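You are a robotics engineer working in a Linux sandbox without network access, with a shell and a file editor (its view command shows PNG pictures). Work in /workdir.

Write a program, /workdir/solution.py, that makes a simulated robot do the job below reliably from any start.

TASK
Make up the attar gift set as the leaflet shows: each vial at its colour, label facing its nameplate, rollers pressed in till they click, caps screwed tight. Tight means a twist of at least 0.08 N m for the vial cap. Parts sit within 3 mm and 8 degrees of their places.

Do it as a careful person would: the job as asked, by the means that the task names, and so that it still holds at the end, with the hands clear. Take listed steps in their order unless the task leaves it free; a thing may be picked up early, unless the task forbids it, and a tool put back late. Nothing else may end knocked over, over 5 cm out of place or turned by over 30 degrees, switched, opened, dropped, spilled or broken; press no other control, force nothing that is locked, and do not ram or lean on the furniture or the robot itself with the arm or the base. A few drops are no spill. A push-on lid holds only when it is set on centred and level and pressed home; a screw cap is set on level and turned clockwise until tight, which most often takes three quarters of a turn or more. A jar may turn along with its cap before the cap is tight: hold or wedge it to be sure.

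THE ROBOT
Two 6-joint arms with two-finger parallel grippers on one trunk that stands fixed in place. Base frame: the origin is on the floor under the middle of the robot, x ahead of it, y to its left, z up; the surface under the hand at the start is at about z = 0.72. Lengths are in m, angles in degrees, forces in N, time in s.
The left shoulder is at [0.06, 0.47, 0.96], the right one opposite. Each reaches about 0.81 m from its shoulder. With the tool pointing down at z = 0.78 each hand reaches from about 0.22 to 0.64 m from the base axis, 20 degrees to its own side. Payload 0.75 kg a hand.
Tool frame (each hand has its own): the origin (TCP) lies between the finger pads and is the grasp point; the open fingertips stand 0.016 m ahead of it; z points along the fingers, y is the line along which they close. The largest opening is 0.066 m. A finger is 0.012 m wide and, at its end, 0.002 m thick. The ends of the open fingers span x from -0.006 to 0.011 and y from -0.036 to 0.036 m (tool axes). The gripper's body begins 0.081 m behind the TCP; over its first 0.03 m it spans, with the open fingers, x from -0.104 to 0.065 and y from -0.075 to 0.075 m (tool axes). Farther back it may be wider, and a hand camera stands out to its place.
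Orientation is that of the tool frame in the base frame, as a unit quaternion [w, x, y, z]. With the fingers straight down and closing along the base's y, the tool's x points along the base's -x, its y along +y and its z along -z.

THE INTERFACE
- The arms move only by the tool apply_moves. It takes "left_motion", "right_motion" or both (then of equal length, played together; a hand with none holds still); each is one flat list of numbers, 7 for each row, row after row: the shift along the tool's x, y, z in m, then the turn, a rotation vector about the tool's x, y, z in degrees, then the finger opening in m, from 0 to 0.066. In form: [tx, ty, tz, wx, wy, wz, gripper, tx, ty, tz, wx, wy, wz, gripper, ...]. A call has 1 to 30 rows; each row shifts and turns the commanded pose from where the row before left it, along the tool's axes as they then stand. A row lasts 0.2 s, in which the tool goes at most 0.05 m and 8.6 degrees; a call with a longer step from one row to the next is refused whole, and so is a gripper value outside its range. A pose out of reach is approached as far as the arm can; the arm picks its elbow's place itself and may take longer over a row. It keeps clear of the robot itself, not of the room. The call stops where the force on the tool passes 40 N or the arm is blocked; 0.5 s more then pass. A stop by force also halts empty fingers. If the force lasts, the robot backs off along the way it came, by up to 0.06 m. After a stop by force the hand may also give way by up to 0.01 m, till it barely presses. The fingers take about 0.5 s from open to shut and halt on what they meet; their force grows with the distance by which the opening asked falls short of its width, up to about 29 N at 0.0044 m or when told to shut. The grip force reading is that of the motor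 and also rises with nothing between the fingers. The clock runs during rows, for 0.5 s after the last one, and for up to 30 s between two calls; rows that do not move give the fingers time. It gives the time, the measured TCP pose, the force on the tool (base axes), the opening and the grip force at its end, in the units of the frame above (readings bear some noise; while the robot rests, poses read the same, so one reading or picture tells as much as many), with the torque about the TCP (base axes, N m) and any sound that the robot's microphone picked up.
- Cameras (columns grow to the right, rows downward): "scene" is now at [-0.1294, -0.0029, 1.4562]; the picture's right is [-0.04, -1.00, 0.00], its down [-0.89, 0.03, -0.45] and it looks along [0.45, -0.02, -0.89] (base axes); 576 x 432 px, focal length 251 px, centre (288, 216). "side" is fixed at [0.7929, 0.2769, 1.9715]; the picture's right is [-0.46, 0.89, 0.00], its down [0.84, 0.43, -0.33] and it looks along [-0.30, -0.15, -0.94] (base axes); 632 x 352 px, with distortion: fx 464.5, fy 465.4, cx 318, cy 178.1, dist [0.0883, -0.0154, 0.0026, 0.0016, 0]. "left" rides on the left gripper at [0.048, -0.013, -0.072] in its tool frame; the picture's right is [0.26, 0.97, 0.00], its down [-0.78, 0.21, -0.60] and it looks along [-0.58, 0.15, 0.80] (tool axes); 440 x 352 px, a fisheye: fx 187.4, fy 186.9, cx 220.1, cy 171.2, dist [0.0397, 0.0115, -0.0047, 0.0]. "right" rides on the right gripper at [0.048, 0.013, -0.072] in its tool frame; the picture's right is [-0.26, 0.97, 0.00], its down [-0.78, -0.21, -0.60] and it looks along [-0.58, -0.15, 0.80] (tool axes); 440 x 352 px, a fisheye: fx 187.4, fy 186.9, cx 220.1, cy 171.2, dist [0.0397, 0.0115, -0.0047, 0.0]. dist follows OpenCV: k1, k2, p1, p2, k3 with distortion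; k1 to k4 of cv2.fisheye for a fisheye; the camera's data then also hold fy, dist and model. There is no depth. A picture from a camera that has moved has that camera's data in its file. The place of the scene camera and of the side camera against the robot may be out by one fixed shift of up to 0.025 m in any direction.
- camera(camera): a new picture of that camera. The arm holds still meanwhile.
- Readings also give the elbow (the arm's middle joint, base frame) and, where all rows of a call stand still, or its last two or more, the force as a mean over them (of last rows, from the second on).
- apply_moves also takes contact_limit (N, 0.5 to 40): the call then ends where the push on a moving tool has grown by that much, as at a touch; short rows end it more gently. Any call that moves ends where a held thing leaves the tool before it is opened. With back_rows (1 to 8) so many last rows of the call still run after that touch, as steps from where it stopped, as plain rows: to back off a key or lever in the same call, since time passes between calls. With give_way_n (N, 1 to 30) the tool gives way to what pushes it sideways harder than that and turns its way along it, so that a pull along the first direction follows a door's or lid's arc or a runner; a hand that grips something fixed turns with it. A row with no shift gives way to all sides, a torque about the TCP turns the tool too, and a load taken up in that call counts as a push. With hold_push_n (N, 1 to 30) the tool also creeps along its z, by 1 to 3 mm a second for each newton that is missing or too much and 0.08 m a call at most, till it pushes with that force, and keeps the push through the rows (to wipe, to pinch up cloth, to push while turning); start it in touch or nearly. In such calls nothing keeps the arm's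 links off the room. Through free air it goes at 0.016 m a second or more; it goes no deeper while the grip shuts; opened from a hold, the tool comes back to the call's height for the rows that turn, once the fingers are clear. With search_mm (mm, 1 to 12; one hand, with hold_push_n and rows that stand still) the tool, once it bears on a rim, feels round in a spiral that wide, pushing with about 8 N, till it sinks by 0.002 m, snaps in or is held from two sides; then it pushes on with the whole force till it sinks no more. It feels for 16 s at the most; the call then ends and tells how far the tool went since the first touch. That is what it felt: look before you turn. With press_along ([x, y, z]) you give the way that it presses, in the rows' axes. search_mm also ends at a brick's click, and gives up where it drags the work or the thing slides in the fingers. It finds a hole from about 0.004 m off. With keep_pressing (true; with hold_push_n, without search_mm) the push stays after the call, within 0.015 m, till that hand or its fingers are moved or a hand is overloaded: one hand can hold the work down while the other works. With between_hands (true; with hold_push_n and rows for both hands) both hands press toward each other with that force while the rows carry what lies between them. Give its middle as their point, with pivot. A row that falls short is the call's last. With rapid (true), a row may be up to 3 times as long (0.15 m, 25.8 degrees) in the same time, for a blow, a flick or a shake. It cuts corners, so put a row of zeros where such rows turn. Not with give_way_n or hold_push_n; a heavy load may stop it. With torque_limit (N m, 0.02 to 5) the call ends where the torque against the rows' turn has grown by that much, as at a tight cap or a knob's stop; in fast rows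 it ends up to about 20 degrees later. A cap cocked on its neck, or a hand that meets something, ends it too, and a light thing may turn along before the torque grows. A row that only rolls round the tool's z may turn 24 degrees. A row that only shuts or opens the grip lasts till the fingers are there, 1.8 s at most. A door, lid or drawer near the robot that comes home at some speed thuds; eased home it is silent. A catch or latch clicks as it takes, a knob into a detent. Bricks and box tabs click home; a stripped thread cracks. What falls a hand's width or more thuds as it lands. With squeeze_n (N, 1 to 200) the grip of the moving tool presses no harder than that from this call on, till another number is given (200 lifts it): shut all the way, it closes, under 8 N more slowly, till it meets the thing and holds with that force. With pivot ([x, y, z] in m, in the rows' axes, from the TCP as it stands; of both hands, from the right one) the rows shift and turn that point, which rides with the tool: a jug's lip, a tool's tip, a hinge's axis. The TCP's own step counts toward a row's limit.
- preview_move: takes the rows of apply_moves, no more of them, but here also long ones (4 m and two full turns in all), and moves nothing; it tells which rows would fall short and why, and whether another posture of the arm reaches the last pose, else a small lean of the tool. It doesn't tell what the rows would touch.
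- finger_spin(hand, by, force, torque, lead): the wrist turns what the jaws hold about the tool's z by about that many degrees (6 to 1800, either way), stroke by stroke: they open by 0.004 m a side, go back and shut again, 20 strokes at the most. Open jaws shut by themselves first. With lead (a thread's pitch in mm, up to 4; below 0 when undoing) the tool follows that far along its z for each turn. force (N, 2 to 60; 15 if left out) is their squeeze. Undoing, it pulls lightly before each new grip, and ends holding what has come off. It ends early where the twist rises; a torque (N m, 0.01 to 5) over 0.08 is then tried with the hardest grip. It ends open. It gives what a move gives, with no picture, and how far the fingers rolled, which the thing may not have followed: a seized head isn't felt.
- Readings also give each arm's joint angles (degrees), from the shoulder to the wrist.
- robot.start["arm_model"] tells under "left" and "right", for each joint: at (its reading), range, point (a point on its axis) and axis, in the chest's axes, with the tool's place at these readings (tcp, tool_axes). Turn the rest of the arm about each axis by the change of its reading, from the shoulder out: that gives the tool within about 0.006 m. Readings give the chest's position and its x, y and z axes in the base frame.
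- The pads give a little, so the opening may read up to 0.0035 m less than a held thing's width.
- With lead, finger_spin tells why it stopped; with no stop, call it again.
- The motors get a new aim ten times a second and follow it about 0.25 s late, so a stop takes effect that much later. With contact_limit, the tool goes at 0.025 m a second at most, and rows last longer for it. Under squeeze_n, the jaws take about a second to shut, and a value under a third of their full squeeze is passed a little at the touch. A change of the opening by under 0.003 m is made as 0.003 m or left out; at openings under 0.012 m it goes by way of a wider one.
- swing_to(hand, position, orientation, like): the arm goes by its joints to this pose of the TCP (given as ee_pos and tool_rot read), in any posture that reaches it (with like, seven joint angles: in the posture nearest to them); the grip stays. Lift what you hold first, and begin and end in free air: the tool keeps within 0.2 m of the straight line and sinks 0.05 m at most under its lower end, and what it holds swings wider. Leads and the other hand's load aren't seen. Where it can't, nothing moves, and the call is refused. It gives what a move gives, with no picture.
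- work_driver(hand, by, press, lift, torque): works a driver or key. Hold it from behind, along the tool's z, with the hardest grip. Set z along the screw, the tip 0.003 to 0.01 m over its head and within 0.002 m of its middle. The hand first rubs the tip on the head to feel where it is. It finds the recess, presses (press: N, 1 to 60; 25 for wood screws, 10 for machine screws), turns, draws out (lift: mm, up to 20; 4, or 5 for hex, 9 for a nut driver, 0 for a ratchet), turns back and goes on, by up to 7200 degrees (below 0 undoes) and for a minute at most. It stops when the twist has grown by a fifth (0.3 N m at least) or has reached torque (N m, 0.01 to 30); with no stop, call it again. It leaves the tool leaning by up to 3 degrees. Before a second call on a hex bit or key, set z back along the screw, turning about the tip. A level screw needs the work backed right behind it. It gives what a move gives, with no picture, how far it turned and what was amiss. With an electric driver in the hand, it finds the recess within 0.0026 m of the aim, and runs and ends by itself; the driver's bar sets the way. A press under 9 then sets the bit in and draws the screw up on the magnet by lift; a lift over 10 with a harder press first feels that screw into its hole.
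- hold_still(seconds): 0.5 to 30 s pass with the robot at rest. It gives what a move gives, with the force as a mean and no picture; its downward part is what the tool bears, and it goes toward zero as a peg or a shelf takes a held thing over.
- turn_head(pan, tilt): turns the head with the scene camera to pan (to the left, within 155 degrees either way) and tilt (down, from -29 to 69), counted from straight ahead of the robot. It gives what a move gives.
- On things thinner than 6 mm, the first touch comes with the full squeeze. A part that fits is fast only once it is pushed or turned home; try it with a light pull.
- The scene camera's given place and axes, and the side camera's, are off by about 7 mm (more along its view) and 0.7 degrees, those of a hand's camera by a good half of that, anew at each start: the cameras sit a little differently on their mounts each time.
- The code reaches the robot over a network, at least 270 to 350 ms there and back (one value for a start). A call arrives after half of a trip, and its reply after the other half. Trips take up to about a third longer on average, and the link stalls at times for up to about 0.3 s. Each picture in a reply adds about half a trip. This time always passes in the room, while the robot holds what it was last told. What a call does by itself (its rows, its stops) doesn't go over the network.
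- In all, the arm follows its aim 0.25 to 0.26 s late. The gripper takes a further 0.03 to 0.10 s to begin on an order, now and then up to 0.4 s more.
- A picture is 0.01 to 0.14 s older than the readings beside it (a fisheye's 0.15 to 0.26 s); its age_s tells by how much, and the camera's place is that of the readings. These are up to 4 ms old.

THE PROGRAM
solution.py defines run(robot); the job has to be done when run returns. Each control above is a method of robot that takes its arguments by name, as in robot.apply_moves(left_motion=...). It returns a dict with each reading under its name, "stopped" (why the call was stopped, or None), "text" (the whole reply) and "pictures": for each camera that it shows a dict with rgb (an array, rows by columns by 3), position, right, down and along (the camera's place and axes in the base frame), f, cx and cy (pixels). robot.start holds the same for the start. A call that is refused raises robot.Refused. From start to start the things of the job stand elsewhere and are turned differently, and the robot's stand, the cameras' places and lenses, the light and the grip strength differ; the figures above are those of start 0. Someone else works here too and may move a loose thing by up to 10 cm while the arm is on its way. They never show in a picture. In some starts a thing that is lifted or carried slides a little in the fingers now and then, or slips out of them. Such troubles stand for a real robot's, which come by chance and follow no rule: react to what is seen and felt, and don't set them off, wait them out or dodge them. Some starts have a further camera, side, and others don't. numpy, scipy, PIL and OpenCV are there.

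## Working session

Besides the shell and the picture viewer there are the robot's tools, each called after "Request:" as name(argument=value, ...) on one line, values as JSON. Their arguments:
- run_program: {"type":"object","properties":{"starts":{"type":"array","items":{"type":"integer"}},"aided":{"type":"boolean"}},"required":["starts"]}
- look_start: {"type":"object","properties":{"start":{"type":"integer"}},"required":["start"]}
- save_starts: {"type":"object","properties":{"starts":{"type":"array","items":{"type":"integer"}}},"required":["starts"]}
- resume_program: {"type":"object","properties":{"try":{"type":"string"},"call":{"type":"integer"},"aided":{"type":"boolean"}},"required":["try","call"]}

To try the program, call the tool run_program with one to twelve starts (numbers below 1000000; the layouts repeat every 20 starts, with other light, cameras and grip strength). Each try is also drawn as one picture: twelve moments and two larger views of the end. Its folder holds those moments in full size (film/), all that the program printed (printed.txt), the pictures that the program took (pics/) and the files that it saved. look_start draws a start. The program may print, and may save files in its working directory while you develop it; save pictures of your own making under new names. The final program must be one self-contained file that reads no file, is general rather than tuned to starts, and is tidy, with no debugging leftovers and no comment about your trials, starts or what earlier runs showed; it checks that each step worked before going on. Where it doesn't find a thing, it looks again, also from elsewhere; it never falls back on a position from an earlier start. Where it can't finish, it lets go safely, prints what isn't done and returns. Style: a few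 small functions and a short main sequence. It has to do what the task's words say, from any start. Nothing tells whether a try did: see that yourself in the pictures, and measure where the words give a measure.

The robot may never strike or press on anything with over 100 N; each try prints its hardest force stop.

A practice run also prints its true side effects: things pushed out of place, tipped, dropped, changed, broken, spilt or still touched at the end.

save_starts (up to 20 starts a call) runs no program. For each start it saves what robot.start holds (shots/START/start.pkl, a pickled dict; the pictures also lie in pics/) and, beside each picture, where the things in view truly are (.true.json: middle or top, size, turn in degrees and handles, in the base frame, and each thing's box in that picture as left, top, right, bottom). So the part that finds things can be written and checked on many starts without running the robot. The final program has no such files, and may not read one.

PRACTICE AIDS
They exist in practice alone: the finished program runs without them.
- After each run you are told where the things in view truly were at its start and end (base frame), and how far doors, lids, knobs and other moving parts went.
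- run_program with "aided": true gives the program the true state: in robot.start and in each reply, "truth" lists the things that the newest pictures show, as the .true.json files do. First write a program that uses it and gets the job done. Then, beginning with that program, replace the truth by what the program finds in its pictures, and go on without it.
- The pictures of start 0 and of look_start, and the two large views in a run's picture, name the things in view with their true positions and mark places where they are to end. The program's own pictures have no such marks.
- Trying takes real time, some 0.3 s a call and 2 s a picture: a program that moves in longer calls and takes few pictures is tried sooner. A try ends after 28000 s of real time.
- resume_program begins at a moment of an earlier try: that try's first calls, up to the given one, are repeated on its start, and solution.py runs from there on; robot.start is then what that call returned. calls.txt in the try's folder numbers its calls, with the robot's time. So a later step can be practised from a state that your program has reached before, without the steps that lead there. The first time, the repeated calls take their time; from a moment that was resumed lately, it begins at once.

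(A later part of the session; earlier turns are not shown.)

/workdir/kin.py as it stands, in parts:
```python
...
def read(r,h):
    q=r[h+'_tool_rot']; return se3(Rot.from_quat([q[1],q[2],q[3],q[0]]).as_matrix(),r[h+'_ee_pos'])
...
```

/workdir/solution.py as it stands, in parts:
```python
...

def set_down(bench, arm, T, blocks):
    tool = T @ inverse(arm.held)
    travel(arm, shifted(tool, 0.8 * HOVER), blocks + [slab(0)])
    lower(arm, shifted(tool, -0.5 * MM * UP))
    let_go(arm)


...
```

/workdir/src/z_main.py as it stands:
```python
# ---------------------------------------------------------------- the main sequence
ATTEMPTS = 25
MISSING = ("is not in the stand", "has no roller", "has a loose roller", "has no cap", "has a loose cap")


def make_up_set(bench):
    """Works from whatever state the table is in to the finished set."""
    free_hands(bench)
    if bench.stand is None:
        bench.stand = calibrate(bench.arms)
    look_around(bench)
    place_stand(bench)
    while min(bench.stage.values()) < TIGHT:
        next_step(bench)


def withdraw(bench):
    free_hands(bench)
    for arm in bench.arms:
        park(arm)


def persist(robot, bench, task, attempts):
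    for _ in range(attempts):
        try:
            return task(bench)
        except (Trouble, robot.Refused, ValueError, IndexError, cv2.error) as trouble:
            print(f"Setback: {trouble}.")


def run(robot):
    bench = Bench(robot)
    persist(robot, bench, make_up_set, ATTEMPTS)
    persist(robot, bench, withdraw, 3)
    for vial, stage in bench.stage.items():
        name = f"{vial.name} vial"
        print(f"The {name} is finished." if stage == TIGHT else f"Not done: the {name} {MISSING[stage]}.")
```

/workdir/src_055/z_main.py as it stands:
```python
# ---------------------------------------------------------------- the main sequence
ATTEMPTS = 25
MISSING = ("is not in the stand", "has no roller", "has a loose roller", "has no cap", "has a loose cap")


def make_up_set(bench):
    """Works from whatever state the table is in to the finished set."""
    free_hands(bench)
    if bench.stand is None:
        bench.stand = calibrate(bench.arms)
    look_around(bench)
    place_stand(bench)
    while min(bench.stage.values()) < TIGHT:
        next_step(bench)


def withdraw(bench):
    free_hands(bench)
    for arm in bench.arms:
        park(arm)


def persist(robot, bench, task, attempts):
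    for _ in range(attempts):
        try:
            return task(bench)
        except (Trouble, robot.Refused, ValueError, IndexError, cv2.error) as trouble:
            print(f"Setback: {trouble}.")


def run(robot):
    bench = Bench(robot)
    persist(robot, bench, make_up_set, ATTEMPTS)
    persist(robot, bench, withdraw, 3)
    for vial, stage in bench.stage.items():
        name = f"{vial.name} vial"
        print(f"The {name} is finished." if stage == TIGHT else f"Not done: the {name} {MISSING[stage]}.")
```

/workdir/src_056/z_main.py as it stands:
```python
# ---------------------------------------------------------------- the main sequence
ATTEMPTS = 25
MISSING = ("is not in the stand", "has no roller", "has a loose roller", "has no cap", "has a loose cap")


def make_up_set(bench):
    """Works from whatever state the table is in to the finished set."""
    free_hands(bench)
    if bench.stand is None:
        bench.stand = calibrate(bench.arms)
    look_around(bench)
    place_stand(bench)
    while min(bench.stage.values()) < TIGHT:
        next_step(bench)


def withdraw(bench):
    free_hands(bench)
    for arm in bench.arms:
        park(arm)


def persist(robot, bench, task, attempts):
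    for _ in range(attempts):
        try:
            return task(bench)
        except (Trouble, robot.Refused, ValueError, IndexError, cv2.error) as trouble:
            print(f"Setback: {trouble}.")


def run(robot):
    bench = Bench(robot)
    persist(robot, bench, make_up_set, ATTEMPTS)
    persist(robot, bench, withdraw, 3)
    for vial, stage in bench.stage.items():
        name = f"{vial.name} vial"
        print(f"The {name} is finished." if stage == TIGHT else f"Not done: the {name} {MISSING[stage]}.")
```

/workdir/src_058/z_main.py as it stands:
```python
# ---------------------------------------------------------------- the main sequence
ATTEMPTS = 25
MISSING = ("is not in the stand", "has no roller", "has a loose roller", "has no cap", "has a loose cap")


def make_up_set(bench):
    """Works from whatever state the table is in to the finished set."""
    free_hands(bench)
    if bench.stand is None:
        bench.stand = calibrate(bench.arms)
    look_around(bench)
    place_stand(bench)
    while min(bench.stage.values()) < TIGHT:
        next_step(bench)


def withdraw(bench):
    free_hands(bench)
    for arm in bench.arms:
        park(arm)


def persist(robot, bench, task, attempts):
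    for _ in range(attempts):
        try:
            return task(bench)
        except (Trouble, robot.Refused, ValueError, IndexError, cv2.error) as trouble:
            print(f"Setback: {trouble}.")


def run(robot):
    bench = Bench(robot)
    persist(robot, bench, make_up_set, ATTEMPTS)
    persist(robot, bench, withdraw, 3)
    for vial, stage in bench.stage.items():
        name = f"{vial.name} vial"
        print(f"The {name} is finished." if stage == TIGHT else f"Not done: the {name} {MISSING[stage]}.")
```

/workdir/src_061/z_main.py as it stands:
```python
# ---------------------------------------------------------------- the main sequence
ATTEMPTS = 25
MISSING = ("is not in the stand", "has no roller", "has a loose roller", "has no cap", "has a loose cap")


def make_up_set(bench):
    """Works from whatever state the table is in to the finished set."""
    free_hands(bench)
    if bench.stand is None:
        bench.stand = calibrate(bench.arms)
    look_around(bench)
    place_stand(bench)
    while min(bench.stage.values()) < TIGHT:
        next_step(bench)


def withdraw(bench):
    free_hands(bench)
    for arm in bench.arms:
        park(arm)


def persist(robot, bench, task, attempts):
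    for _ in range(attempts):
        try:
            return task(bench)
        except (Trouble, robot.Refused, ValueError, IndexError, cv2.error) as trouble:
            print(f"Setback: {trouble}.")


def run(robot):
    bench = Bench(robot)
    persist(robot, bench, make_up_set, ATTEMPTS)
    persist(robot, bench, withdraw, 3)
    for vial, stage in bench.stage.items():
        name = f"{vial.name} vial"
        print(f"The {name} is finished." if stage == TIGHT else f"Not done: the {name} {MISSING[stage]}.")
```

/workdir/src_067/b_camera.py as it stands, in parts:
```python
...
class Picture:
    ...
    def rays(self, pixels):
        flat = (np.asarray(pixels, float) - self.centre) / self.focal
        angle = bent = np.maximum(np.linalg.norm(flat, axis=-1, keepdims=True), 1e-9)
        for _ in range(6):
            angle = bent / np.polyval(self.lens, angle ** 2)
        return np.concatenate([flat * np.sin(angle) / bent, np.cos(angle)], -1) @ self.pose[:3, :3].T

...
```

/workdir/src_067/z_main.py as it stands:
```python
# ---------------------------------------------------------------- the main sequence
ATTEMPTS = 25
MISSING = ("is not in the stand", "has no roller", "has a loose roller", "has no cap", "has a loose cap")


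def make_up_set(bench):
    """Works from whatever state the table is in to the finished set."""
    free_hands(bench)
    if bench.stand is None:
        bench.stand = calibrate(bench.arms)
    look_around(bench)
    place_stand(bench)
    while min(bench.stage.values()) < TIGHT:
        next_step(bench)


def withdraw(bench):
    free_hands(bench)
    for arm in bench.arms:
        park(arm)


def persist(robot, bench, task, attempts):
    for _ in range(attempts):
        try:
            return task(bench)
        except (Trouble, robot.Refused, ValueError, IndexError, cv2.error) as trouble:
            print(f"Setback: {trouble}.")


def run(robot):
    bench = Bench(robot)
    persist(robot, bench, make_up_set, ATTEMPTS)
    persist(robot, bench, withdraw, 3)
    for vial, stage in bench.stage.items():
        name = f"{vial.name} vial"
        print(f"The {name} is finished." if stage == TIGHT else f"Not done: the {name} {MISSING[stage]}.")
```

```bash
cd /workdir && ./build.sh src/z_main.py && awk 'length>120' solution.py | wc -l && wc -l solution.py && python - <<'EOF'
import ast,re,collections
s=open('solution.py').read();t=ast.parse(s)
words=collections.Counter(re.findall(r'\w+',s))
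names=[n.name for n in ast.walk(t) if isinstance(n,(ast.FunctionDef,ast.ClassDef))]+[x.id for n in ast.walk(t) if isinstance(n,ast.Assign) for tt in n.targets for x in ast.walk(tt) if isinstance(x,ast.Name)]+[a.asname or a.name for n in ast.walk(t) if isinstance(n,(ast.Import,ast.ImportFrom)) for a in n.names]
print('unused',[n for n in set(names) if words[n]<2]); print([w for w in ('open','pickle','truth','trial','print') if words[w]],words['print'])
EOF
grep -n "open(" solution.py; head -22 solution.py; rm -rf src_068; cp -r src src_068; cp solution.py v/solution_068.py
```

```text
0
1968 solution.py
unused ['run', 'on_level']
['print'] 3
"""Makes up the attar gift set: vials into the stand, rollers into the vials, caps screwed on."""
import copy
import itertools
from dataclasses import dataclass, replace

import cv2
import numpy as np
from scipy.optimize import least_squares
from scipy.spatial.transform import Rotation
from scipy.stats import theilslopes

# ---------------------------------------------------------------- geometry and kinematics
MM, DEG = 0.001, np.pi / 180
UP = np.array([0.0, 0.0, 1.0])
TABLE = 0.72
SHOULDER = {"left": np.array([0.06, 0.47, 0.96]), "right": np.array([0.06, -0.47, 0.96])}
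UPPER_ARM, ARM_BEND, FOREARM, HAND = np.hypot(0.3, 0.06), np.arctan2(0.06, 0.3), 0.3, 0.1997
JOINT_MIN = np.array([-120, -95, 30, -165, 13, -169]) * DEG
JOINT_MAX = np.array([120, 65, 170, 165, 120, 169]) * DEG


def rot_y(a):
```

Request:
run_program(starts=[150,151,152,153,154,155,156,157,158,159])

```text
start 150: the program ran to its end; ended at 1554 s after 743 calls; force stops 0; side effects: none; picture: runs/068_start150/film.png
truly, at the start (base frame, m): attar gift stand middle [0.54, -0.06, 0.732], turned 81.0 degrees; rose attar vial middle [0.412, -0.18, 0.75], turned 143.0 degrees; jasmine attar vial middle [0.475, -0.19, 0.75], turned -48.0 degrees; khus attar vial middle [0.459, -0.086, 0.75], turned -53.0 degrees; roller plug middle [0.299, 0.292, 0.727], turned 50.0 degrees; vial cap middle [0.282, 0.013, 0.731], turned -89.0 degrees; roller plug middle [0.408, 0.138, 0.727], turned -16.0 degrees; vial cap middle [0.363, 0.212, 0.731], turned -74.0 degrees; roller plug middle [0.464, 0.145, 0.727], turned -158.0 degrees; vial cap middle [0.427, 0.362, 0.731], turned -95.0 degrees; new dial middle [0.49, -0.44, 0.727], turned -90.0 degrees
truly, at the end (base frame, m): attar gift stand middle [0.369, -0.03, 0.732], turned 79.0 degrees; rose attar vial middle [0.359, -0.085, 0.758], turned 77.0 degrees; jasmine attar vial middle [0.369, -0.03, 0.758], turned 77.0 degrees; khus attar vial middle [0.379, 0.025, 0.758], turned 82.0 degrees; vial cap middle [0.379, 0.025, 0.791], turned -133.0 degrees; roller plug middle [0.379, 0.025, 0.791], turned 21.0 degrees; vial cap middle [0.359, -0.085, 0.791], turned -132.0 degrees; roller plug middle [0.369, -0.03, 0.791], turned 83.0 degrees; vial cap middle [0.369, -0.03, 0.792], turned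 -109.0 degrees; new dial middle [0.49, -0.44, 0.727], turned -90.0 degrees; knurled dome nut middle [0.42, -0.69, 0.784], turned -90.0 degrees; minute hand middle [0.439, -0.69, 0.774], turned -90.0 degrees; hour hand middle [0.432, -0.69, 0.765], turned -90.0 degrees; knurled ring nut middle [0.42, -0.69, 0.757], turned -90.0 degrees; stained dial middle [0.42, -0.69, 0.757], turned -90.0 degrees; onyx clock case middle [0.414, -0.69, 0.752], turned -90.0 degrees
The rose vial is finished.
The jasmine vial is finished.
The khus vial is finished.

start 151: the program ran to its end; ended at 2161 s after 989 calls; force stops 0; side effects: none; picture: runs/068_start151/film.png
truly, at the start (base frame, m): attar gift stand middle [0.459, 0.023, 0.732], turned 139.0 degrees; rose attar vial middle [0.354, -0.336, 0.75], turned 138.0 degrees; jasmine attar vial middle [0.524, -0.311, 0.75], turned 30.0 degrees; khus attar vial middle [0.403, -0.157, 0.75], turned -52.0 degrees; roller plug middle [0.31, 0.184, 0.727], turned -55.0 degrees; vial cap middle [0.278, 0.105, 0.731], turned -17.0 degrees; roller plug middle [0.312, 0.299, 0.727], turned 95.0 degrees; vial cap middle [0.329, 0.105, 0.731], turned 104.0 degrees; roller plug middle [0.377, 0.211, 0.727], turned -24.0 degrees; vial cap middle [0.326, 0.253, 0.731], turned 179.0 degrees
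truly, at the end (base frame, m): attar gift stand middle [0.342, -0.021, 0.732], turned 170.0 degrees; rose attar vial middle [0.398, -0.031, 0.758], turned 172.0 degrees; jasmine attar vial middle [0.342, -0.021, 0.758], turned 170.0 degrees; khus attar vial middle [0.287, -0.011, 0.758], turned 172.0 degrees; vial cap middle [0.398, -0.031, 0.791], turned -132.0 degrees; vial cap middle [0.287, -0.011, 0.791], turned 38.0 degrees; roller plug middle [0.342, -0.021, 0.791], turned 45.0 degrees; vial cap middle [0.342, -0.021, 0.792], turned -112.0 degrees; new dial middle [0.49, -0.49, 0.727], turned -90.0 degrees; knurled dome nut middle [0.42, -0.74, 0.784], turned -90.0 degrees; minute hand middle [0.439, -0.74, 0.774], turned -90.0 degrees; hour hand middle [0.432, -0.74, 0.765], turned -90.0 degrees; knurled ring nut middle [0.42, -0.74, 0.757], turned -90.0 degrees; stained dial middle [0.42, -0.74, 0.757], turned -90.0 degrees; onyx clock case middle [0.414, -0.74, 0.752], turned -90.0 degrees
Setback: the hand was stopped or lost what it held.
Setback: the jasmine has shifted in the fingers.
Setback: the cap is not where it was seen.
The rose vial is finished.
The jasmine vial is finished.
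The khus vial is finished.

start 152: the program ran to its end; ended at 1794 s after 888 calls; force stops 0; side effects: none; picture: runs/068_start152/film.png
truly, at the start (base frame, m): attar gift stand middle [0.503, 0.042, 0.732], turned 12.0 degrees; rose attar vial middle [0.454, -0.263, 0.75], turned -41.0 degrees; jasmine attar vial middle [0.496, -0.193, 0.75], turned 43.0 degrees; khus attar vial middle [0.49, -0.141, 0.75], turned 99.0 degrees; roller plug middle [0.267, 0.223, 0.727], turned 15.0 degrees; vial cap middle [0.308, 0.089, 0.731], turned 110.0 degrees; roller plug middle [0.361, -0.073, 0.727], turned -90.0 degrees; vial cap middle [0.328, 0.177, 0.731], turned -16.0 degrees; roller plug middle [0.487, 0.346, 0.727], turned 135.0 degrees; vial cap middle [0.342, 0.301, 0.731], turned 118.0 degrees; new dial middle [0.49, -0.49, 0.727], turned -90.0 degrees; leaflet middle [0.772, 0.042, 0.853], turned -93.0 degrees
truly, at the end (base frame, m): attar gift stand middle [0.357, 0.004, 0.732], turned 26.0 degrees; rose attar vial middle [0.307, -0.021, 0.758], turned 24.0 degrees; jasmine attar vial middle [0.357, 0.005, 0.758], turned 26.0 degrees; khus attar vial middle [0.407, 0.029, 0.758], turned 25.0 degrees; vial cap middle [0.307, -0.021, 0.792], turned -109.0 degrees; vial cap middle [0.357, 0.005, 0.791], turned -122.0 degrees; vial cap middle [0.407, 0.029, 0.791], turned -117.0 degrees; new dial middle [0.49, -0.49, 0.727], turned -90.0 degrees; knurled dome nut middle [0.42, -0.74, 0.784], turned -90.0 degrees; minute hand middle [0.439, -0.74, 0.774], turned -90.0 degrees; hour hand middle [0.432, -0.74, 0.765], turned -90.0 degrees; knurled ring nut middle [0.42, -0.74, 0.757], turned -90.0 degrees; stained dial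 middle [0.42, -0.74, 0.757], turned -90.0 degrees; onyx clock case middle [0.414, -0.74, 0.752], turned -90.0 degrees
Setback: the roller has been moved.
The rose vial is finished.
The jasmine vial is finished.
The khus vial is finished.

start 153: the program ran to its end; ended at 1873 s after 889 calls; force stops 0; side effects: none; picture: runs/068_start153/film.png
truly, at the start (base frame, m): attar gift stand middle [0.413, -0.001, 0.732], turned -167.0 degrees; rose attar vial middle [0.359, -0.269, 0.75], turned 7.0 degrees; jasmine attar vial middle [0.545, -0.209, 0.75], turned 0.0 degrees; khus attar vial middle [0.35, -0.098, 0.75], turned -162.0 degrees; roller plug middle [0.433, 0.116, 0.727], turned 94.0 degrees; vial cap middle [0.383, 0.106, 0.731], turned -161.0 degrees; roller plug middle [0.321, 0.169, 0.727], turned 69.0 degrees; vial cap middle [0.275, 0.068, 0.731], turned -84.0 degrees; roller plug middle [0.392, 0.365, 0.727], turned 28.0 degrees; vial cap middle [0.325, 0.275, 0.731], turned 131.0 degrees; leaflet middle [0.724, -0.072, 0.853], turned -89.0 degrees
truly, at the end (base frame, m): attar gift stand middle [0.379, -0.021, 0.732], turned 147.0 degrees; rose attar vial middle [0.426, -0.051, 0.758], turned 146.0 degrees; jasmine attar vial middle [0.379, -0.021, 0.758], turned 145.0 degrees; khus attar vial middle [0.332, 0.01, 0.758], turned 146.0 degrees; roller plug middle [0.426, -0.051, 0.791], turned -172.0 degrees; vial cap middle [0.426, -0.051, 0.791], turned -109.0 degrees; roller plug middle [0.379, -0.021, 0.791], turned 49.0 degrees; vial cap middle [0.379, -0.021, 0.791], turned -140.0 degrees; vial cap middle [0.332, 0.01, 0.791], turned -130.0 degrees; new dial middle [0.49, -0.49, 0.727], turned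 -90.0 degrees; knurled dome nut middle [0.42, -0.74, 0.784], turned -90.0 degrees; minute hand middle [0.439, -0.74, 0.774], turned -90.0 degrees; hour hand middle [0.432, -0.74, 0.765], turned -90.0 degrees; knurled ring nut middle [0.42, -0.74, 0.757], turned -90.0 degrees; stained dial middle [0.42, -0.74, 0.757], turned -90.0 degrees; onyx clock case middle [0.414, -0.74, 0.752], turned -90.0 degrees
Setback: the rose vial's neck is not where it should be.
The rose vial is finished.
The jasmine vial is finished.
The khus vial is finished.

start 154: the program ran to its end; ended at 1840 s after 849 calls; force stops 0; side effects: none; picture: runs/068_start154/film.png
truly, at the start (base frame, m): attar gift stand middle [0.387, 0.004, 0.732], turned 127.0 degrees; rose attar vial middle [0.469, -0.292, 0.75], turned 138.0 degrees; jasmine attar vial middle [0.342, -0.163, 0.75], turned -25.0 degrees; khus attar vial middle [0.35, -0.258, 0.75], turned 105.0 degrees; roller plug middle [0.303, 0.159, 0.727], turned 158.0 degrees; vial cap middle [0.431, 0.14, 0.731], turned -178.0 degrees; roller plug middle [0.629, 0.086, 0.727], turned 4.0 degrees; vial cap middle [0.365, 0.173, 0.731], turned 11.0 degrees; vial cap middle [0.326, 0.232, 0.731], turned -71.0 degrees
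truly, at the end (base frame, m): attar gift stand middle [0.341, -0.016, 0.732], turned 127.0 degrees; rose attar vial middle [0.375, -0.061, 0.758], turned 125.0 degrees; jasmine attar vial middle [0.34, -0.017, 0.758], turned 127.0 degrees; khus attar vial middle [0.306, 0.028, 0.758], turned 126.0 degrees; vial cap middle [0.34, -0.017, 0.791], turned -145.0 degrees; vial cap middle [0.306, 0.028, 0.791], turned -153.0 degrees; vial cap middle [0.375, -0.061, 0.792], turned -112.0 degrees; new dial middle [0.49, -0.49, 0.727], turned -90.0 degrees; knurled dome nut middle [0.42, -0.74, 0.784], turned -90.0 degrees; minute hand middle [0.439, -0.74, 0.774], turned -90.0 degrees; hour hand middle [0.432, -0.74, 0.765], turned -90.0 degrees; knurled ring nut middle [0.42, -0.74, 0.757], turned -90.0 degrees; stained dial middle [0.42, -0.74, 0.757], turned -90.0 degrees; onyx clock case middle [0.414, -0.74, 0.752], turned -90.0 degrees
The rose vial is finished.
The jasmine vial is finished.
The khus vial is finished.

start 155: the program ran to its end; ended at 1951 s after 945 calls; force stops 0; side effects: none; picture: runs/068_start155/film.png
truly, at the start (base frame, m): attar gift stand middle [0.435, -0.016, 0.732], turned -107.0 degrees; rose attar vial middle [0.406, -0.178, 0.75], turned 78.0 degrees; jasmine attar vial middle [0.567, -0.165, 0.75], turned 180.0 degrees; khus attar vial middle [0.343, -0.15, 0.75], turned -39.0 degrees; roller plug middle [0.572, -0.038, 0.727], turned -50.0 degrees; vial cap middle [0.374, 0.176, 0.731], turned -53.0 degrees; roller plug middle [0.537, 0.164, 0.727], turned 57.0 degrees; vial cap middle [0.372, 0.346, 0.731], turned -3.0 degrees; roller plug middle [0.561, 0.089, 0.727], turned 19.0 degrees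; vial cap middle [0.465, 0.327, 0.731], turned -81.0 degrees; leaflet middle [0.743, 0.021, 0.853], turned -87.0 degrees
truly, at the end (base frame, m): attar gift stand middle [0.337, -0.023, 0.732], turned -94.0 degrees; rose attar vial middle [0.342, 0.032, 0.758], turned -94.0 degrees; jasmine attar vial middle [0.337, -0.023, 0.758], turned -98.0 degrees; khus attar vial middle [0.333, -0.079, 0.758], turned -95.0 degrees; vial cap middle [0.337, -0.023, 0.791], turned -112.0 degrees; vial cap middle [0.333, -0.079, 0.791], turned 159.0 degrees; vial cap middle [0.342, 0.032, 0.791], turned -152.0 degrees; new dial middle [0.54, -0.44, 0.727], turned -90.0 degrees; knurled dome nut middle [0.47, -0.69, 0.784], turned -90.0 degrees; minute hand middle [0.489, -0.69, 0.774], turned -90.0 degrees; hour hand middle [0.482, -0.69, 0.765], turned -90.0 degrees; knurled ring nut middle [0.47, -0.69, 0.757], turned -90.0 degrees; stained dial middle [0.47, -0.69, 0.757], turned -90.0 degrees; onyx clock case middle [0.464, -0.69, 0.752], turned -90.0 degrees
Setback: the cap has shifted in the fingers.
The rose vial is finished.
The jasmine vial is finished.
The khus vial is finished.

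start 156: the program ran to its end; ended at 2003 s after 941 calls; force stops 0; side effects: none; picture: runs/068_start156/film.png
truly, at the start (base frame, m): attar gift stand middle [0.447, 0.012, 0.732], turned -91.0 degrees; rose attar vial middle [0.481, -0.28, 0.75], turned -7.0 degrees; jasmine attar vial middle [0.558, -0.109, 0.75], turned -43.0 degrees; khus attar vial middle [0.431, -0.141, 0.75], turned 34.0 degrees; roller plug middle [0.37, -0.059, 0.727], turned 133.0 degrees; vial cap middle [0.338, 0.062, 0.731], turned 37.0 degrees; vial cap middle [0.421, 0.152, 0.731], turned 148.0 degrees; roller plug middle [0.524, 0.056, 0.727], turned 137.0 degrees; vial cap middle [0.436, 0.306, 0.731], turned 31.0 degrees; leaflet middle [0.717, 0.007, 0.853], turned -89.0 degrees
truly, at the end (base frame, m): attar gift stand middle [0.296, -0.072, 0.732], turned -94.0 degrees; rose attar vial middle [0.3, -0.016, 0.758], turned -92.0 degrees; jasmine attar vial middle [0.296, -0.072, 0.758], turned -96.0 degrees; khus attar vial middle [0.293, -0.128, 0.758], turned -94.0 degrees; vial cap middle [0.293, -0.128, 0.791], turned 177.0 degrees; vial cap middle [0.296, -0.072, 0.791], turned 146.0 degrees; vial cap middle [0.3, -0.016, 0.791], turned -136.0 degrees; new dial middle [0.49, -0.49, 0.727], turned -90.0 degrees; knurled dome nut middle [0.42, -0.74, 0.784], turned -90.0 degrees; minute hand middle [0.439, -0.74, 0.774], turned -90.0 degrees; hour hand middle [0.432, -0.74, 0.765], turned -90.0 degrees; knurled ring nut middle [0.42, -0.74, 0.757], turned -90.0 degrees; stained dial middle [0.42, -0.74, 0.757], turned -90.0 degrees; onyx clock case middle [0.414, -0.74, 0.752], turned -90.0 degrees
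The rose vial is finished.
The jasmine vial is finished.
The khus vial is finished.

start 157: the program ran to its end; ended at 1774 s after 835 calls; force stops 0; side effects: none; picture: runs/068_start157/film.png
truly, at the start (base frame, m): attar gift stand middle [0.47, -0.026, 0.732], turned -1.0 degrees; rose attar vial middle [0.562, -0.288, 0.75], turned 98.0 degrees; jasmine attar vial middle [0.601, -0.16, 0.75], turned -107.0 degrees; khus attar vial middle [0.308, -0.116, 0.75], turned 76.0 degrees; roller plug middle [0.462, 0.28, 0.727], turned 106.0 degrees; vial cap middle [0.491, 0.154, 0.731], turned 74.0 degrees; roller plug middle [0.502, 0.304, 0.727], turned 64.0 degrees; vial cap middle [0.357, 0.257, 0.731], turned 111.0 degrees; roller plug middle [0.335, 0.303, 0.727], turned 19.0 degrees; vial cap middle [0.411, 0.192, 0.731], turned 72.0 degrees
truly, at the end (base frame, m): attar gift stand middle [0.377, 0.027, 0.732], turned 28.0 degrees; rose attar vial middle [0.328, 0.001, 0.758], turned 25.0 degrees; jasmine attar vial middle [0.377, 0.027, 0.758], turned 25.0 degrees; khus attar vial middle [0.427, 0.053, 0.758], turned 25.0 degrees; vial cap middle [0.328, 0.001, 0.791], turned -94.0 degrees; vial cap middle [0.427, 0.053, 0.792], turned -123.0 degrees; vial cap middle [0.377, 0.027, 0.791], turned -87.0 degrees; new dial middle [0.54, -0.49, 0.727], turned -90.0 degrees; knurled dome nut middle [0.47, -0.74, 0.784], turned -90.0 degrees; minute hand middle [0.489, -0.74, 0.774], turned -90.0 degrees; hour hand middle [0.482, -0.74, 0.765], turned -90.0 degrees; knurled ring nut middle [0.47, -0.74, 0.757], turned -90.0 degrees; stained dial middle [0.47, -0.74, 0.757], turned -90.0 degrees; onyx clock case middle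 [0.464, -0.74, 0.752], turned -90.0 degrees
The rose vial is finished.
The jasmine vial is finished.
The khus vial is finished.

start 158: the program ran to its end; ended at 1630 s after 754 calls; force stops 0; side effects: none; picture: runs/068_start158/film.png
truly, at the start (base frame, m): attar gift stand middle [0.518, 0.027, 0.732], turned -17.0 degrees; rose attar vial middle [0.377, -0.265, 0.75], turned 137.0 degrees; jasmine attar vial middle [0.512, -0.179, 0.75], turned -121.0 degrees; khus attar vial middle [0.434, -0.071, 0.75], turned -127.0 degrees; roller plug middle [0.392, 0.2, 0.727], turned 152.0 degrees; vial cap middle [0.344, 0.171, 0.731], turned 100.0 degrees; roller plug middle [0.386, 0.142, 0.727], turned 53.0 degrees; vial cap middle [0.618, 0.17, 0.731], turned 144.0 degrees; roller plug middle [0.351, 0.222, 0.727], turned -127.0 degrees; vial cap middle [0.4, 0.349, 0.731], turned 62.0 degrees
truly, at the end (base frame, m): attar gift stand middle [0.358, -0.03, 0.732], turned 71.0 degrees; rose attar vial middle [0.341, -0.083, 0.758], turned 71.0 degrees; jasmine attar vial middle [0.358, -0.029, 0.758], turned 71.0 degrees; khus attar vial middle [0.376, 0.023, 0.758], turned 71.0 degrees; vial cap middle [0.376, 0.023, 0.791], turned -141.0 degrees; vial cap middle [0.341, -0.083, 0.792], turned -106.0 degrees; vial cap middle [0.358, -0.029, 0.791], turned -128.0 degrees; new dial middle [0.54, -0.49, 0.727], turned -90.0 degrees; knurled dome nut middle [0.47, -0.74, 0.784], turned -90.0 degrees; minute hand middle [0.49, -0.74, 0.774], turned -90.0 degrees; hour hand middle [0.482, -0.74, 0.765], turned -90.0 degrees; knurled ring nut middle [0.47, -0.74, 0.757], turned -90.0 degrees; stained dial middle [0.47,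 -0.74, 0.757], turned -90.0 degrees; onyx clock case middle [0.464, -0.74, 0.752], turned -90.0 degrees
The rose vial is finished.
The jasmine vial is finished.
The khus vial is finished.

start 159: the program ran to its end; ended at 1825 s after 867 calls; force stops 0; side effects: none; picture: runs/068_start159/film.png
truly, at the start (base frame, m): attar gift stand middle [0.418, -0.053, 0.732], turned 172.0 degrees; rose attar vial middle [0.384, -0.253, 0.75], turned -148.0 degrees; jasmine attar vial middle [0.585, -0.068, 0.75], turned -6.0 degrees; khus attar vial middle [0.302, -0.146, 0.75], turned 120.0 degrees; roller plug middle [0.281, 0.174, 0.727], turned -141.0 degrees; vial cap middle [0.395, 0.112, 0.731], turned -23.0 degrees; roller plug middle [0.441, 0.055, 0.727], turned -49.0 degrees; vial cap middle [0.395, 0.202, 0.731], turned 172.0 degrees; roller plug middle [0.565, 0.308, 0.727], turned -165.0 degrees; vial cap middle [0.411, 0.268, 0.731], turned -87.0 degrees
truly, at the end (base frame, m): attar gift stand middle [0.35, -0.035, 0.732], turned 171.0 degrees; rose attar vial middle [0.406, -0.044, 0.758], turned 169.0 degrees; jasmine attar vial middle [0.35, -0.035, 0.758], turned 170.0 degrees; khus attar vial middle [0.295, -0.027, 0.758], turned 169.0 degrees; roller plug middle [0.406, -0.044, 0.791], turned 75.0 degrees; vial cap middle [0.35, -0.035, 0.791], turned -108.0 degrees; roller plug middle [0.35, -0.035, 0.791], turned 85.0 degrees; vial cap middle [0.295, -0.027, 0.792], turned -109.0 degrees; roller plug middle [0.295, -0.027, 0.791], turned 83.0 degrees; vial cap middle [0.406, -0.044, 0.792], turned -116.0 degrees; new dial middle [0.49, -0.49, 0.727], turned -90.0 degrees; knurled dome nut middle [0.42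, -0.74, 0.784], turned -90.0 degrees; minute hand middle [0.439, -0.74, 0.774], turned -90.0 degrees; hour hand middle [0.432, -0.74, 0.765], turned -90.0 degrees; knurled ring nut middle [0.42, -0.74, 0.757], turned -90.0 degrees; stained dial middle [0.42, -0.74, 0.757], turned -90.0 degrees
Setback: the jasmine vial does not go into its pocket.
The rose vial is finished.
The jasmine vial is finished.
The khus vial is finished.
```

View /workdir/runs/068_start151/film.png

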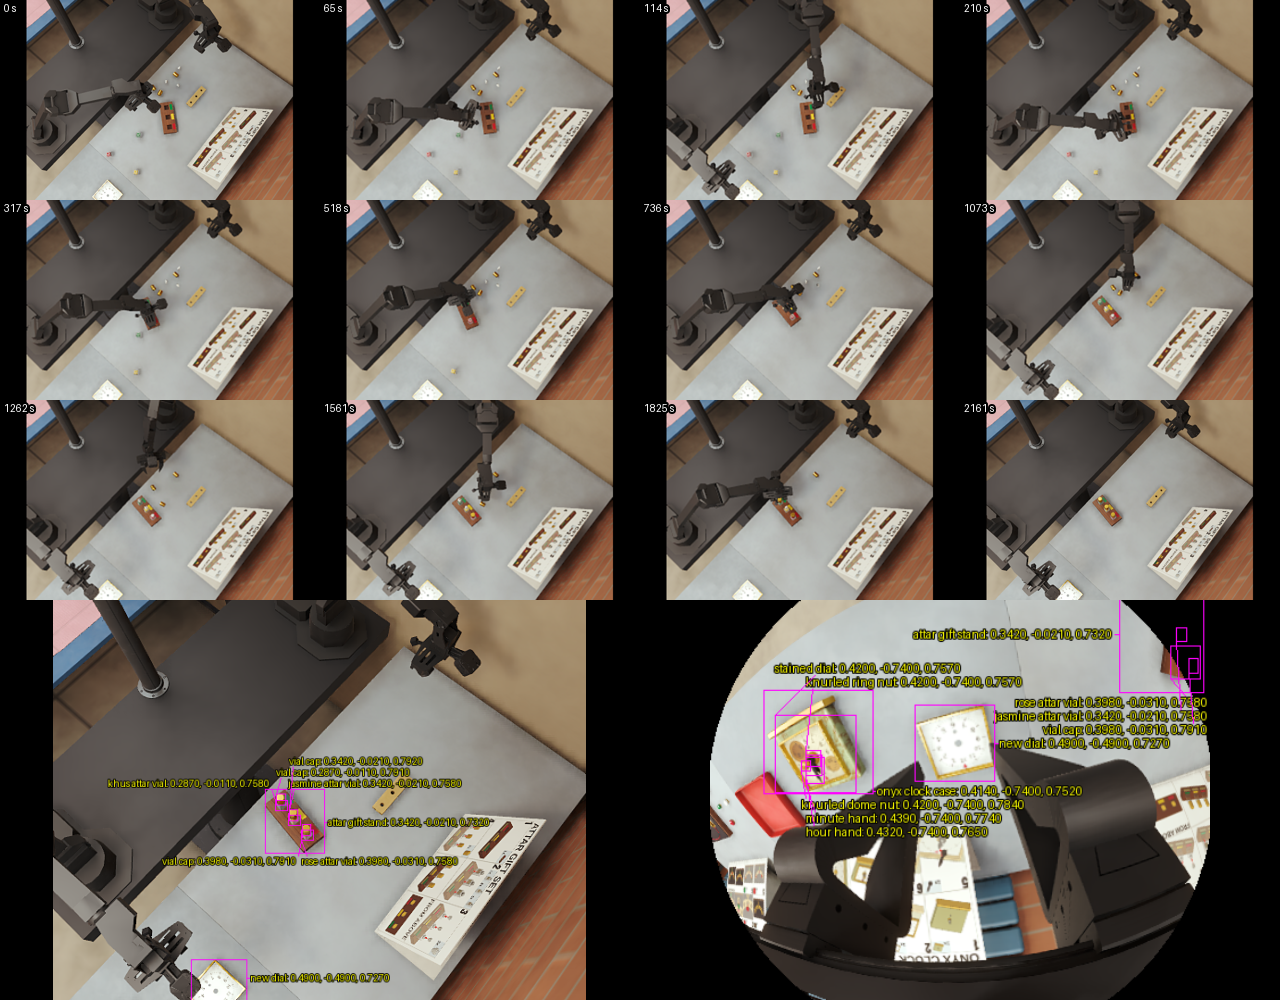

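```bash
cd /workdir; grep -n "on_level" src/*.py harness.py keep.py faults.py exp_real.py; cat src/b_camera.py; sed -n 60,140p src/d_things.py
```

```text
src/b_camera.py:40:    def on_level(self, pixels, height):

# ---------------------------------------------------------------- pictures and outline fitting
class Picture:
    """A hand camera's picture in linear light, scaled so that the table top reads (1, 1, 1)."""

    def __init__(self, shot, camera_pose):
        self.pose = camera_pose
        self.focal = np.array([shot["f"], shot["fy"]])
        self.centre = np.array([shot["cx"], shot["cy"]])
        self.lens = np.r_[shot["dist"][::-1], 1.0]
        light = (shot["rgb"].astype(np.float32) / 255) ** 2.2
        grid = np.mgrid[0.26:0.6:0.008, -0.36:0.44:0.008, TABLE:TABLE + 1:2].reshape(3, -1).T
        seen = self.sample(light, grid)
        seen = seen[(seen.min(1) > 0.06) & (seen.min(1) > 0.4 * seen.max(1))]
        self.light = light / (np.median(seen, 0) if len(seen) > 30 else np.float32(0.45))
        smooth = cv2.GaussianBlur(self.light, (0, 0), 1)
        black = (smooth.max(2) < 0.3) & (smooth.max(2) < 1.7 * smooth.min(2) + 0.012)
        _, label, stats, _ = cv2.connectedComponentsWithStats(black.astype(np.uint8))
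        robot = (stats[:, cv2.CC_STAT_AREA] > 2000)[label] & black
        self.free = 1 - cv2.dilate(robot.astype(np.uint8), np.ones((5, 5))).astype(np.float32)

    @property
    def eye(self):
        return self.pose[:3, 3]

    def pixels(self, points):
        local = apply(inverse(self.pose), points)
        radius = np.maximum(np.hypot(local[..., 0], local[..., 1]), 1e-9)
        angle = np.arctan2(radius, local[..., 2])
        scale = angle * np.polyval(self.lens, np.minimum(angle, 1.5) ** 2) / radius
        return local[..., :2] * scale[..., None] * self.focal + self.centre

    def rays(self, pixels):
        flat = (np.asarray(pixels, float) - self.centre) / self.focal
        angle = bent = np.maximum(np.linalg.norm(flat, axis=-1, keepdims=True), 1e-9)
        for _ in range(6):
            angle = bent / np.polyval(self.lens, angle ** 2)
        return np.concatenate([flat * np.sin(angle) / bent, np.cos(angle)], -1) @ self.pose[:3, :3].T

    def on_level(self, pixels, height):
        rays = self.rays(pixels)
        return self.eye + rays * ((height - self.eye[2]) / np.minimum(rays[..., 2:], -1e-3))

    def sample(self, image, points):
        return lookup(image, self.pixels(points))

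    def without(self, bodies):
        """The picture with some convex bodies marked as being in the way."""
        masked = copy.copy(self)
        masked.free = self.free.copy()
        for corners in bodies:
            cv2.fillConvexPoly(masked.free, cv2.convexHull(self.pixels(corners).round().astype(np.int32)), 0)
        return masked


def lookup(image, pixels, how=cv2.INTER_LINEAR):
    """Values of an image at any array of pixel positions; zero outside it."""
    flat = pixels.reshape(-1, 2).astype(np.float32)
    padded = np.pad(flat, ((0, -len(flat) % 512 + 512), (0, 0))).reshape(-1, 512, 2)
    values = cv2.remap(image, padded, None, how).reshape((-1,) + image.shape[2:])
    return values[:len(flat)].reshape(pixels.shape[:-1] + image.shape[2:])


def box(x, y, z):
    """Corners of a box whose ranges are given in mm."""
    return np.array([[a, b, c] for a in x for b in y for c in z]) * MM


def lattice(x, y, z, spacing):
    """Points that fill a box whose ranges are given in mm."""
    spans = [np.linspace(a, b, int(np.ceil(abs(b - a) / spacing)) + 1) for a, b in (x, y, z)]
    return np.stack(np.meshgrid(*spans), -1).reshape(-1, 3) * MM


def lathe(*rings):
    """Points on circles about z, each given as (radius, z) in mm."""
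    a = np.linspace(0, 2 * np.pi, 36, endpoint=False)
    return np.vstack([np.c_[r * np.cos(a), r * np.sin(a), np.full(36, z)] for r, z in rings]) * MM


def silhouette(corners, eye):
    """Those corners of a convex body that make its outline from the eye, clockwise as seen."""
    along = unit(corners.mean(0) - eye)
    right = unit(np.cross(along, np.eye(3)[np.argmin(abs(along))]))
    rays = corners - eye
    flat = np.c_[rays @ right, rays @ np.cross(along, right)] / np.maximum(rays @ along, 1e-3)[:, None]
    return corners[cv2.convexHull((flat * 1000).astype(np.float32), returnPoints=False)[:, 0]]


def covered(points, corners, eye, margin=0.0):
    """Which points lie within a convex body's outline, widened by an angle."""
    ring = silhouette(corners, eye) - eye
    inward = unit(np.cross(ring, np.roll(ring, -1, 0)))
    return (unit(points - eye) @ inward.T).min(-1) > -margin


def outline(corners, eye, spacing=0.011):
    """Points and directions along a convex body's outline, about two pixels apart."""
    ring = silhouette(corners, eye)
    step = np.roll(ring, -1, 0) - ring
    length = np.linalg.norm(unit(ring + step - eye) - unit(ring - eye), axis=1)
    ends = np.cumsum(length)
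    at = np.linspace(0, ends[-1], max(int(ends[-1] / spacing), 8), endpoint=False) + 0.1 * spacing
    side = np.minimum(np.searchsorted(ends, at), len(ring) - 1)
    share = 1 - (ends[side] - at) / np.maximum(length[side], 1e-9)
    return ring[side] + share[:, None] * step[side], unit(step[side])


def model_edges(pieces, eye, blockers=()):
    """Visible outline points of a model: (corners, colour step going out, solid) for each piece."""
    rows = []
    for corners, step, solid in pieces:
        points, along = outline(corners, eye)
        keep = np.ones(len(points), bool)
        for other in [p[0] for p in pieces if solid and p[2] and p[0] is not corners] + list(blockers):
            keep &= ~covered(points, other, eye, 0.004)
        rows.append(np.c_[points, along, np.tile(step, (len(points), 1))][keep])
    return np.split(np.vstack(rows), 3, axis=1)


def find_edges(picture, at, tangent, step, reach):
    """For each pixel of an outline: the nearest fitting edge, its normal, whether found, whether in view."""
    normal = np.c_[tangent[:, 1], -tangent[:, 0]]
    offsets = np.arange(-reach - 1, reach + 1.01, 0.25)
    line = at[:, None] + offsets[:, None] * normal[:, None]
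    profile = sum(lookup(picture.light, line + k * tangent[:, None], cv2.INTER_CUBIC) for k in (-1, 0, 1)) / 3
    change, offsets = profile[:, 6:] - profile[:, :-6], offsets[3:-3]
    signed = (change * unit(step)[:, None]).sum(2)
    slope = np.where(step.any(1)[:, None], signed, np.linalg.norm(change, axis=2))
    contrast = slope / (profile[:, 3:-3].mean(2) + 0.15)
    free = lookup(picture.free, line)[:, 3:-3] > 0.99
    best = np.argmax(np.minimum(contrast, 0.5 + 0.3 * contrast) * free * np.exp(-0.5 * (offsets / reach) ** 2), 1)
    row = np.arange(len(at))
    for _ in range(4):
        best = np.clip(best, 1, len(offsets) - 2)
        best = best + np.argmax([slope[row, best + k] for k in (-1, 0, 1)], 0) - 1
    best = np.clip(best, 1, len(offsets) - 2)
    before, peak, after = (slope[row, best + k] for k in (-1, 0, 1))
    offset = offsets[best] + 0.125 * (before - after) / np.minimum(before - 2 * peak + after, -1e-9)
    in_view = free[:, len(offsets) // 2]
    found = in_view & free[row, best] & (peak >= np.maximum(before, after)) & (contrast[row, best] > 0.07)
    return at + offset[:, None] * normal, normal, found, in_view


@dataclass
class Fit:
    pose: np.ndarray
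    score: float
    count: int
    information: np.ndarray


def fit_outline(pictures, pieces, start, sigma, reaches=(6, 4, 3, 2, 2), blockers=()):
    """Moves a model until its outline lies on the pictures' edges.

    sigma is how far the start may be off, in mm and degrees along the model's axes.
    Of several pictures, each may slide by a pixel or two.
    """
    slide = [1.5 if len(pictures) > 1 else 0.001] * (2 * len(pictures))
    prior = np.diag(1 / np.r_[np.array(sigma) * np.repeat([MM, DEG], 3), slide] ** 2)
    T, slides = start, np.zeros((len(pictures), 2))
    for reach in reaches:
        slopes, misses, visible = [], [], 0
        for k, picture in enumerate(pictures):
            local = inverse(T)
            points, along, step = model_edges(pieces, apply(local, picture.eye), [apply(local, b) for b in blockers])
            moved = [picture.pixels(apply(T @ from_vector(v), points)) + slides[k] for v in np.eye(7, 6) * 1e-5]
            tangent = unit(picture.pixels(apply(T, points + 1e-4 * along)) + slides[k] - moved[6])
            edge, normal, found, in_view = find_edges(picture, moved[6], tangent, step, reach)
            gaps = np.array([((edge - m) * normal).sum(1)[found] for m in moved]).T
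            slopes.append(np.c_[(gaps[:, 6:] - gaps[:, :6]) / 1e-5, np.kron(np.eye(len(pictures))[k], normal[found])])
            misses.append(gaps[:, 6])
            visible += in_view.sum()
        slopes, misses, change = np.vstack(slopes), np.concatenate(misses), np.zeros(len(prior))
        drift = np.r_[to_vector(inverse(start) @ T), slides.ravel()]
        for scale in reach * np.array([1, 0.5, 0.3, 0.2, 0.2]):
            weight = 1 / (1 + ((misses - slopes @ change) / scale) ** 2) / (0.3 * reach) ** 2
            information = slopes.T @ (weight[:, None] * slopes)
            change = np.linalg.solve(information + prior, slopes.T @ (weight * misses) - prior @ drift)
        T, slides, misses = T @ from_vector(change), slides + change[6:].reshape(-1, 2), misses - slopes @ change
    count = int((abs(misses) < 0.7).sum())
    return Fit(T, count / max(visible, 1), count, information[:6, :6])
    level: float = TABLE

    @property
    def middle(self):
        return apply(self.pose, (0, 0, self.kind.length / 2))


def best_first(parts):
    return sorted(parts, key=lambda part: -part.score)


def fit_resting(pictures, kind, rest, start, yaw_sigma=20):
    """Fits a part that rests on a level; start is a level pose under it."""
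    pieces = [(apply(rest, corners), step, solid) for corners, step, solid in kind.pieces]
    fit = fit_outline(pictures, pieces, start, (4, 4, 0.6, 0.1, 0.1, yaw_sigma), (7, 5, 3, 2, 2))
    return Part(kind, fit.pose @ rest, fit.score, start[2, 3])


def fit_anyhow(pictures, kind, spot, level):
    """Fits of a part in all the ways it may rest on a level near a spot."""
    def fit(rest, at, yaw):
        return fit_resting(pictures, kind, rest, level_pose(*at[:2], yaw, level))

    fits = []
    for rest in kind.rests.values():
        span = (90 if kind in VIALS else 1) if abs(rest[2, 2]) > 0.99 else (180 if kind is CAP else 360)
        fits += [(fit(rest, spot, yaw * DEG), rest) for yaw in range(0, span, 30)]
    parts = [part for part, _ in fits]
    for part, rest in sorted(fits, key=lambda pair: -pair[0].score)[:2]:
        base = part.pose @ inverse(rest)
        parts += [fit(rest, base[:, 3], heading(base[:, 0]) + turn) for turn in (0, np.pi)]
    return parts


def fit_propped(pictures, kind, spot):
    """Fits of a vial that leans on something near a spot; they yield to fits at rest that mean much the same."""
    def fit(start):
        found = fit_outline(pictures, pieces, start, (5, 5, 6, 15, 15, 20), (8, 6, 4, 3, 2, 2))
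        doubt = 0.04 if 0.14 < abs(found.pose[2, 2]) < 0.99 else 0.2
        level = STAND_TOP if found.pose[2, 3] > STAND_TOP else TABLE
        return Part(kind, found.pose @ pose(-0.025 * UP), found.score - doubt, level)

    pieces = [(corners - 0.025 * UP, step, solid) for corners, step, solid in kind.pieces]
    parts = [fit(pose((*spot[:2], STAND_TOP + height * MM), rot_z(yaw * DEG) @ rot_y(tilt * DEG)))
             for tilt, height in ((20, 23), (55, 10), (120, 0)) for yaw in range(0, 360, 30)]
    return parts + [fit(part.pose @ pose(0.025 * UP)) for part in best_first(parts)[:3]]


def fit_sunk(pictures, kind, pocket):
    """The fit of a vial that stands in a pocket."""
    pieces = [(np.maximum(corners, [-1, -1, -VIAL_FOOT]), step, solid) for corners, step, solid in kind.pieces]
    fit = fit_outline(pictures, pieces, shifted(pocket, VIAL_FOOT * UP), (1.5, 1.5, 0.6, 0.5, 0.5, 2), (5, 3, 2, 2))
    return Part(kind, fit.pose, fit.score + 0.05, STAND_TOP)


def alike(a, b):
    """Whether two fits of a part mean the same pose, but for its twins."""
    axes = slice(0, 3) if a.kind in VIALS else slice(2, 3)
    return any(((a.pose @ twin)[:3, axes] * b.pose[:3, axes]).sum(0).min() > 0.88 for twin in a.kind.twins)


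def mark_seen(picture, kind, T):
    """Whether the label's print or the cap's mouth shows where the pose T has it: from 1 to -1, and 0 out of view."""
    if kind is ROLLER:
        return 0.0
    patch = apply(T, lathe((2, 0), (4.5, 0)) if kind is CAP else lattice((-7, 7), (-12, -12), (21, 42), 0.5))
    sight = picture.eye - patch.mean(0)
    facing = unit(sight) @ T[:3, :3] @ kind.mark_side
    if facing < 0.34 or np.linalg.norm(sight) > 0.23 or picture.sample(picture.free, patch).min() < 0.99:
        return 0.0
    light = picture.sample(picture.light, patch)
    if kind is CAP:
        return np.clip((0.25 - np.median(light[:, 0])) / 0.15, -1, 1)
    face = np.log(np.maximum(light.mean(1), 0) + 0.02).reshape(29, -1)
    lines = cv2.GaussianBlur(face, (0, 0), 1, sigmaY=2.5) - cv2.GaussianBlur(face, (0, 0), 4, sigmaY=2.5)
    return np.clip(2 * np.log(np.median(abs(lines)) / (0.053 * facing) + 0.01), -1, 1)
```

```bash
cd /workdir && grep -n "\.rays(" src/*.py; python - <<'EOF'
import re,glob
p='src/b_camera.py'; s=open(p).read()
a=s.index('    def on_level'); b=s.index('    def sample'); s=s[:a]+s[b:]
open(p,'w').write(s)
if not any('.rays(' in open(f).read() for f in glob.glob('src/*.py')):
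    a=s.index('    def rays'); b=s.index('    def sample'); open(p,'w').write(s[:a]+s[b:]); print('rays removed')
EOF
./build.sh src/z_main.py && python - <<'EOF'
import ast,re,collections
s=open('solution.py').read();t=ast.parse(s)
loads=collections.Counter([n.id for n in ast.walk(t) if isinstance(n,ast.Name) and isinstance(n.ctx,ast.Load)])
attrs=collections.Counter([n.attr for n in ast.walk(t) if isinstance(n,ast.Attribute) and isinstance(n.ctx,ast.Load)])
print([n.name for n in t.body if isinstance(n,(ast.FunctionDef,ast.ClassDef)) and not loads[n.name]])
print([m.name for n in t.body if isinstance(n,ast.ClassDef) for m in n.body if isinstance(m,ast.FunctionDef) and not attrs[m.name] and m.name!='__init__'])
print({n.attr for n in ast.walk(t) if isinstance(n,ast.Attribute) and isinstance(n.ctx,ast.Store) and not attrs[n.attr]})
for f in ast.walk(t):
    if isinstance(f,ast.FunctionDef):
        l={n.id for n in ast.walk(f) if isinstance(n,ast.Name) and isinstance(n.ctx,ast.Load)}
        u=[x for x in [a.arg for a in f.args.args]+[n.id for n in ast.walk(f) if isinstance(n,ast.Name) and isinstance(n.ctx,ast.Store)] if x not in l and x!='_']
        if u: print(f.name,u)
EOF
diff solution.py v/solution_068.py
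```

```text
src/b_camera.py:41:        rays = self.rays(pixels)
rays removed
['run']
[]
set()
set_down ['bench']
170a171,181
>     def rays(self, pixels):
>         flat = (np.asarray(pixels, float) - self.centre) / self.focal
>         angle = bent = np.maximum(np.linalg.norm(flat, axis=-1, keepdims=True), 1e-9)
>         for _ in range(6):
>             angle = bent / np.polyval(self.lens, angle ** 2)
>         return np.concatenate([flat * np.sin(angle) / bent, np.cos(angle)], -1) @ self.pose[:3, :3].T
> 
>     def on_level(self, pixels, height):
>         rays = self.rays(pixels)
>         return self.eye + rays * ((height - self.eye[2]) / np.minimum(rays[..., 2:], -1e-3))
> 
```

```bash
cd /workdir && sed -i 's/set_down(bench, /set_down(/' src/*.py && grep -n "set_down(" src/*.py harness.py faults.py keep.py; ./build.sh src/z_main.py && rm -rf src_069 && cp -r src src_069 && cp solution.py v/solution_069.py && md5sum solution.py
```

```text
src/h_hands.py:62:def set_down(arm, T, blocks):
src/h_hands.py:127:        set_down(carry.arm, carry.end, bench.blocks())
src/i_steps.py:52:        set_down(arm, carry.end, bench.blocks(bench))
src/i_steps.py:252:        return set_down(arm, level_pose(*T[:2, 3], heading(T[:, 0]), STAND_TOP), bench.room)
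src/i_steps.py:257:    set_down(arm, places[np.argmin(costs)], blocks)
47d7cef74e435c1f2b1525e5102af18f  solution.py
```

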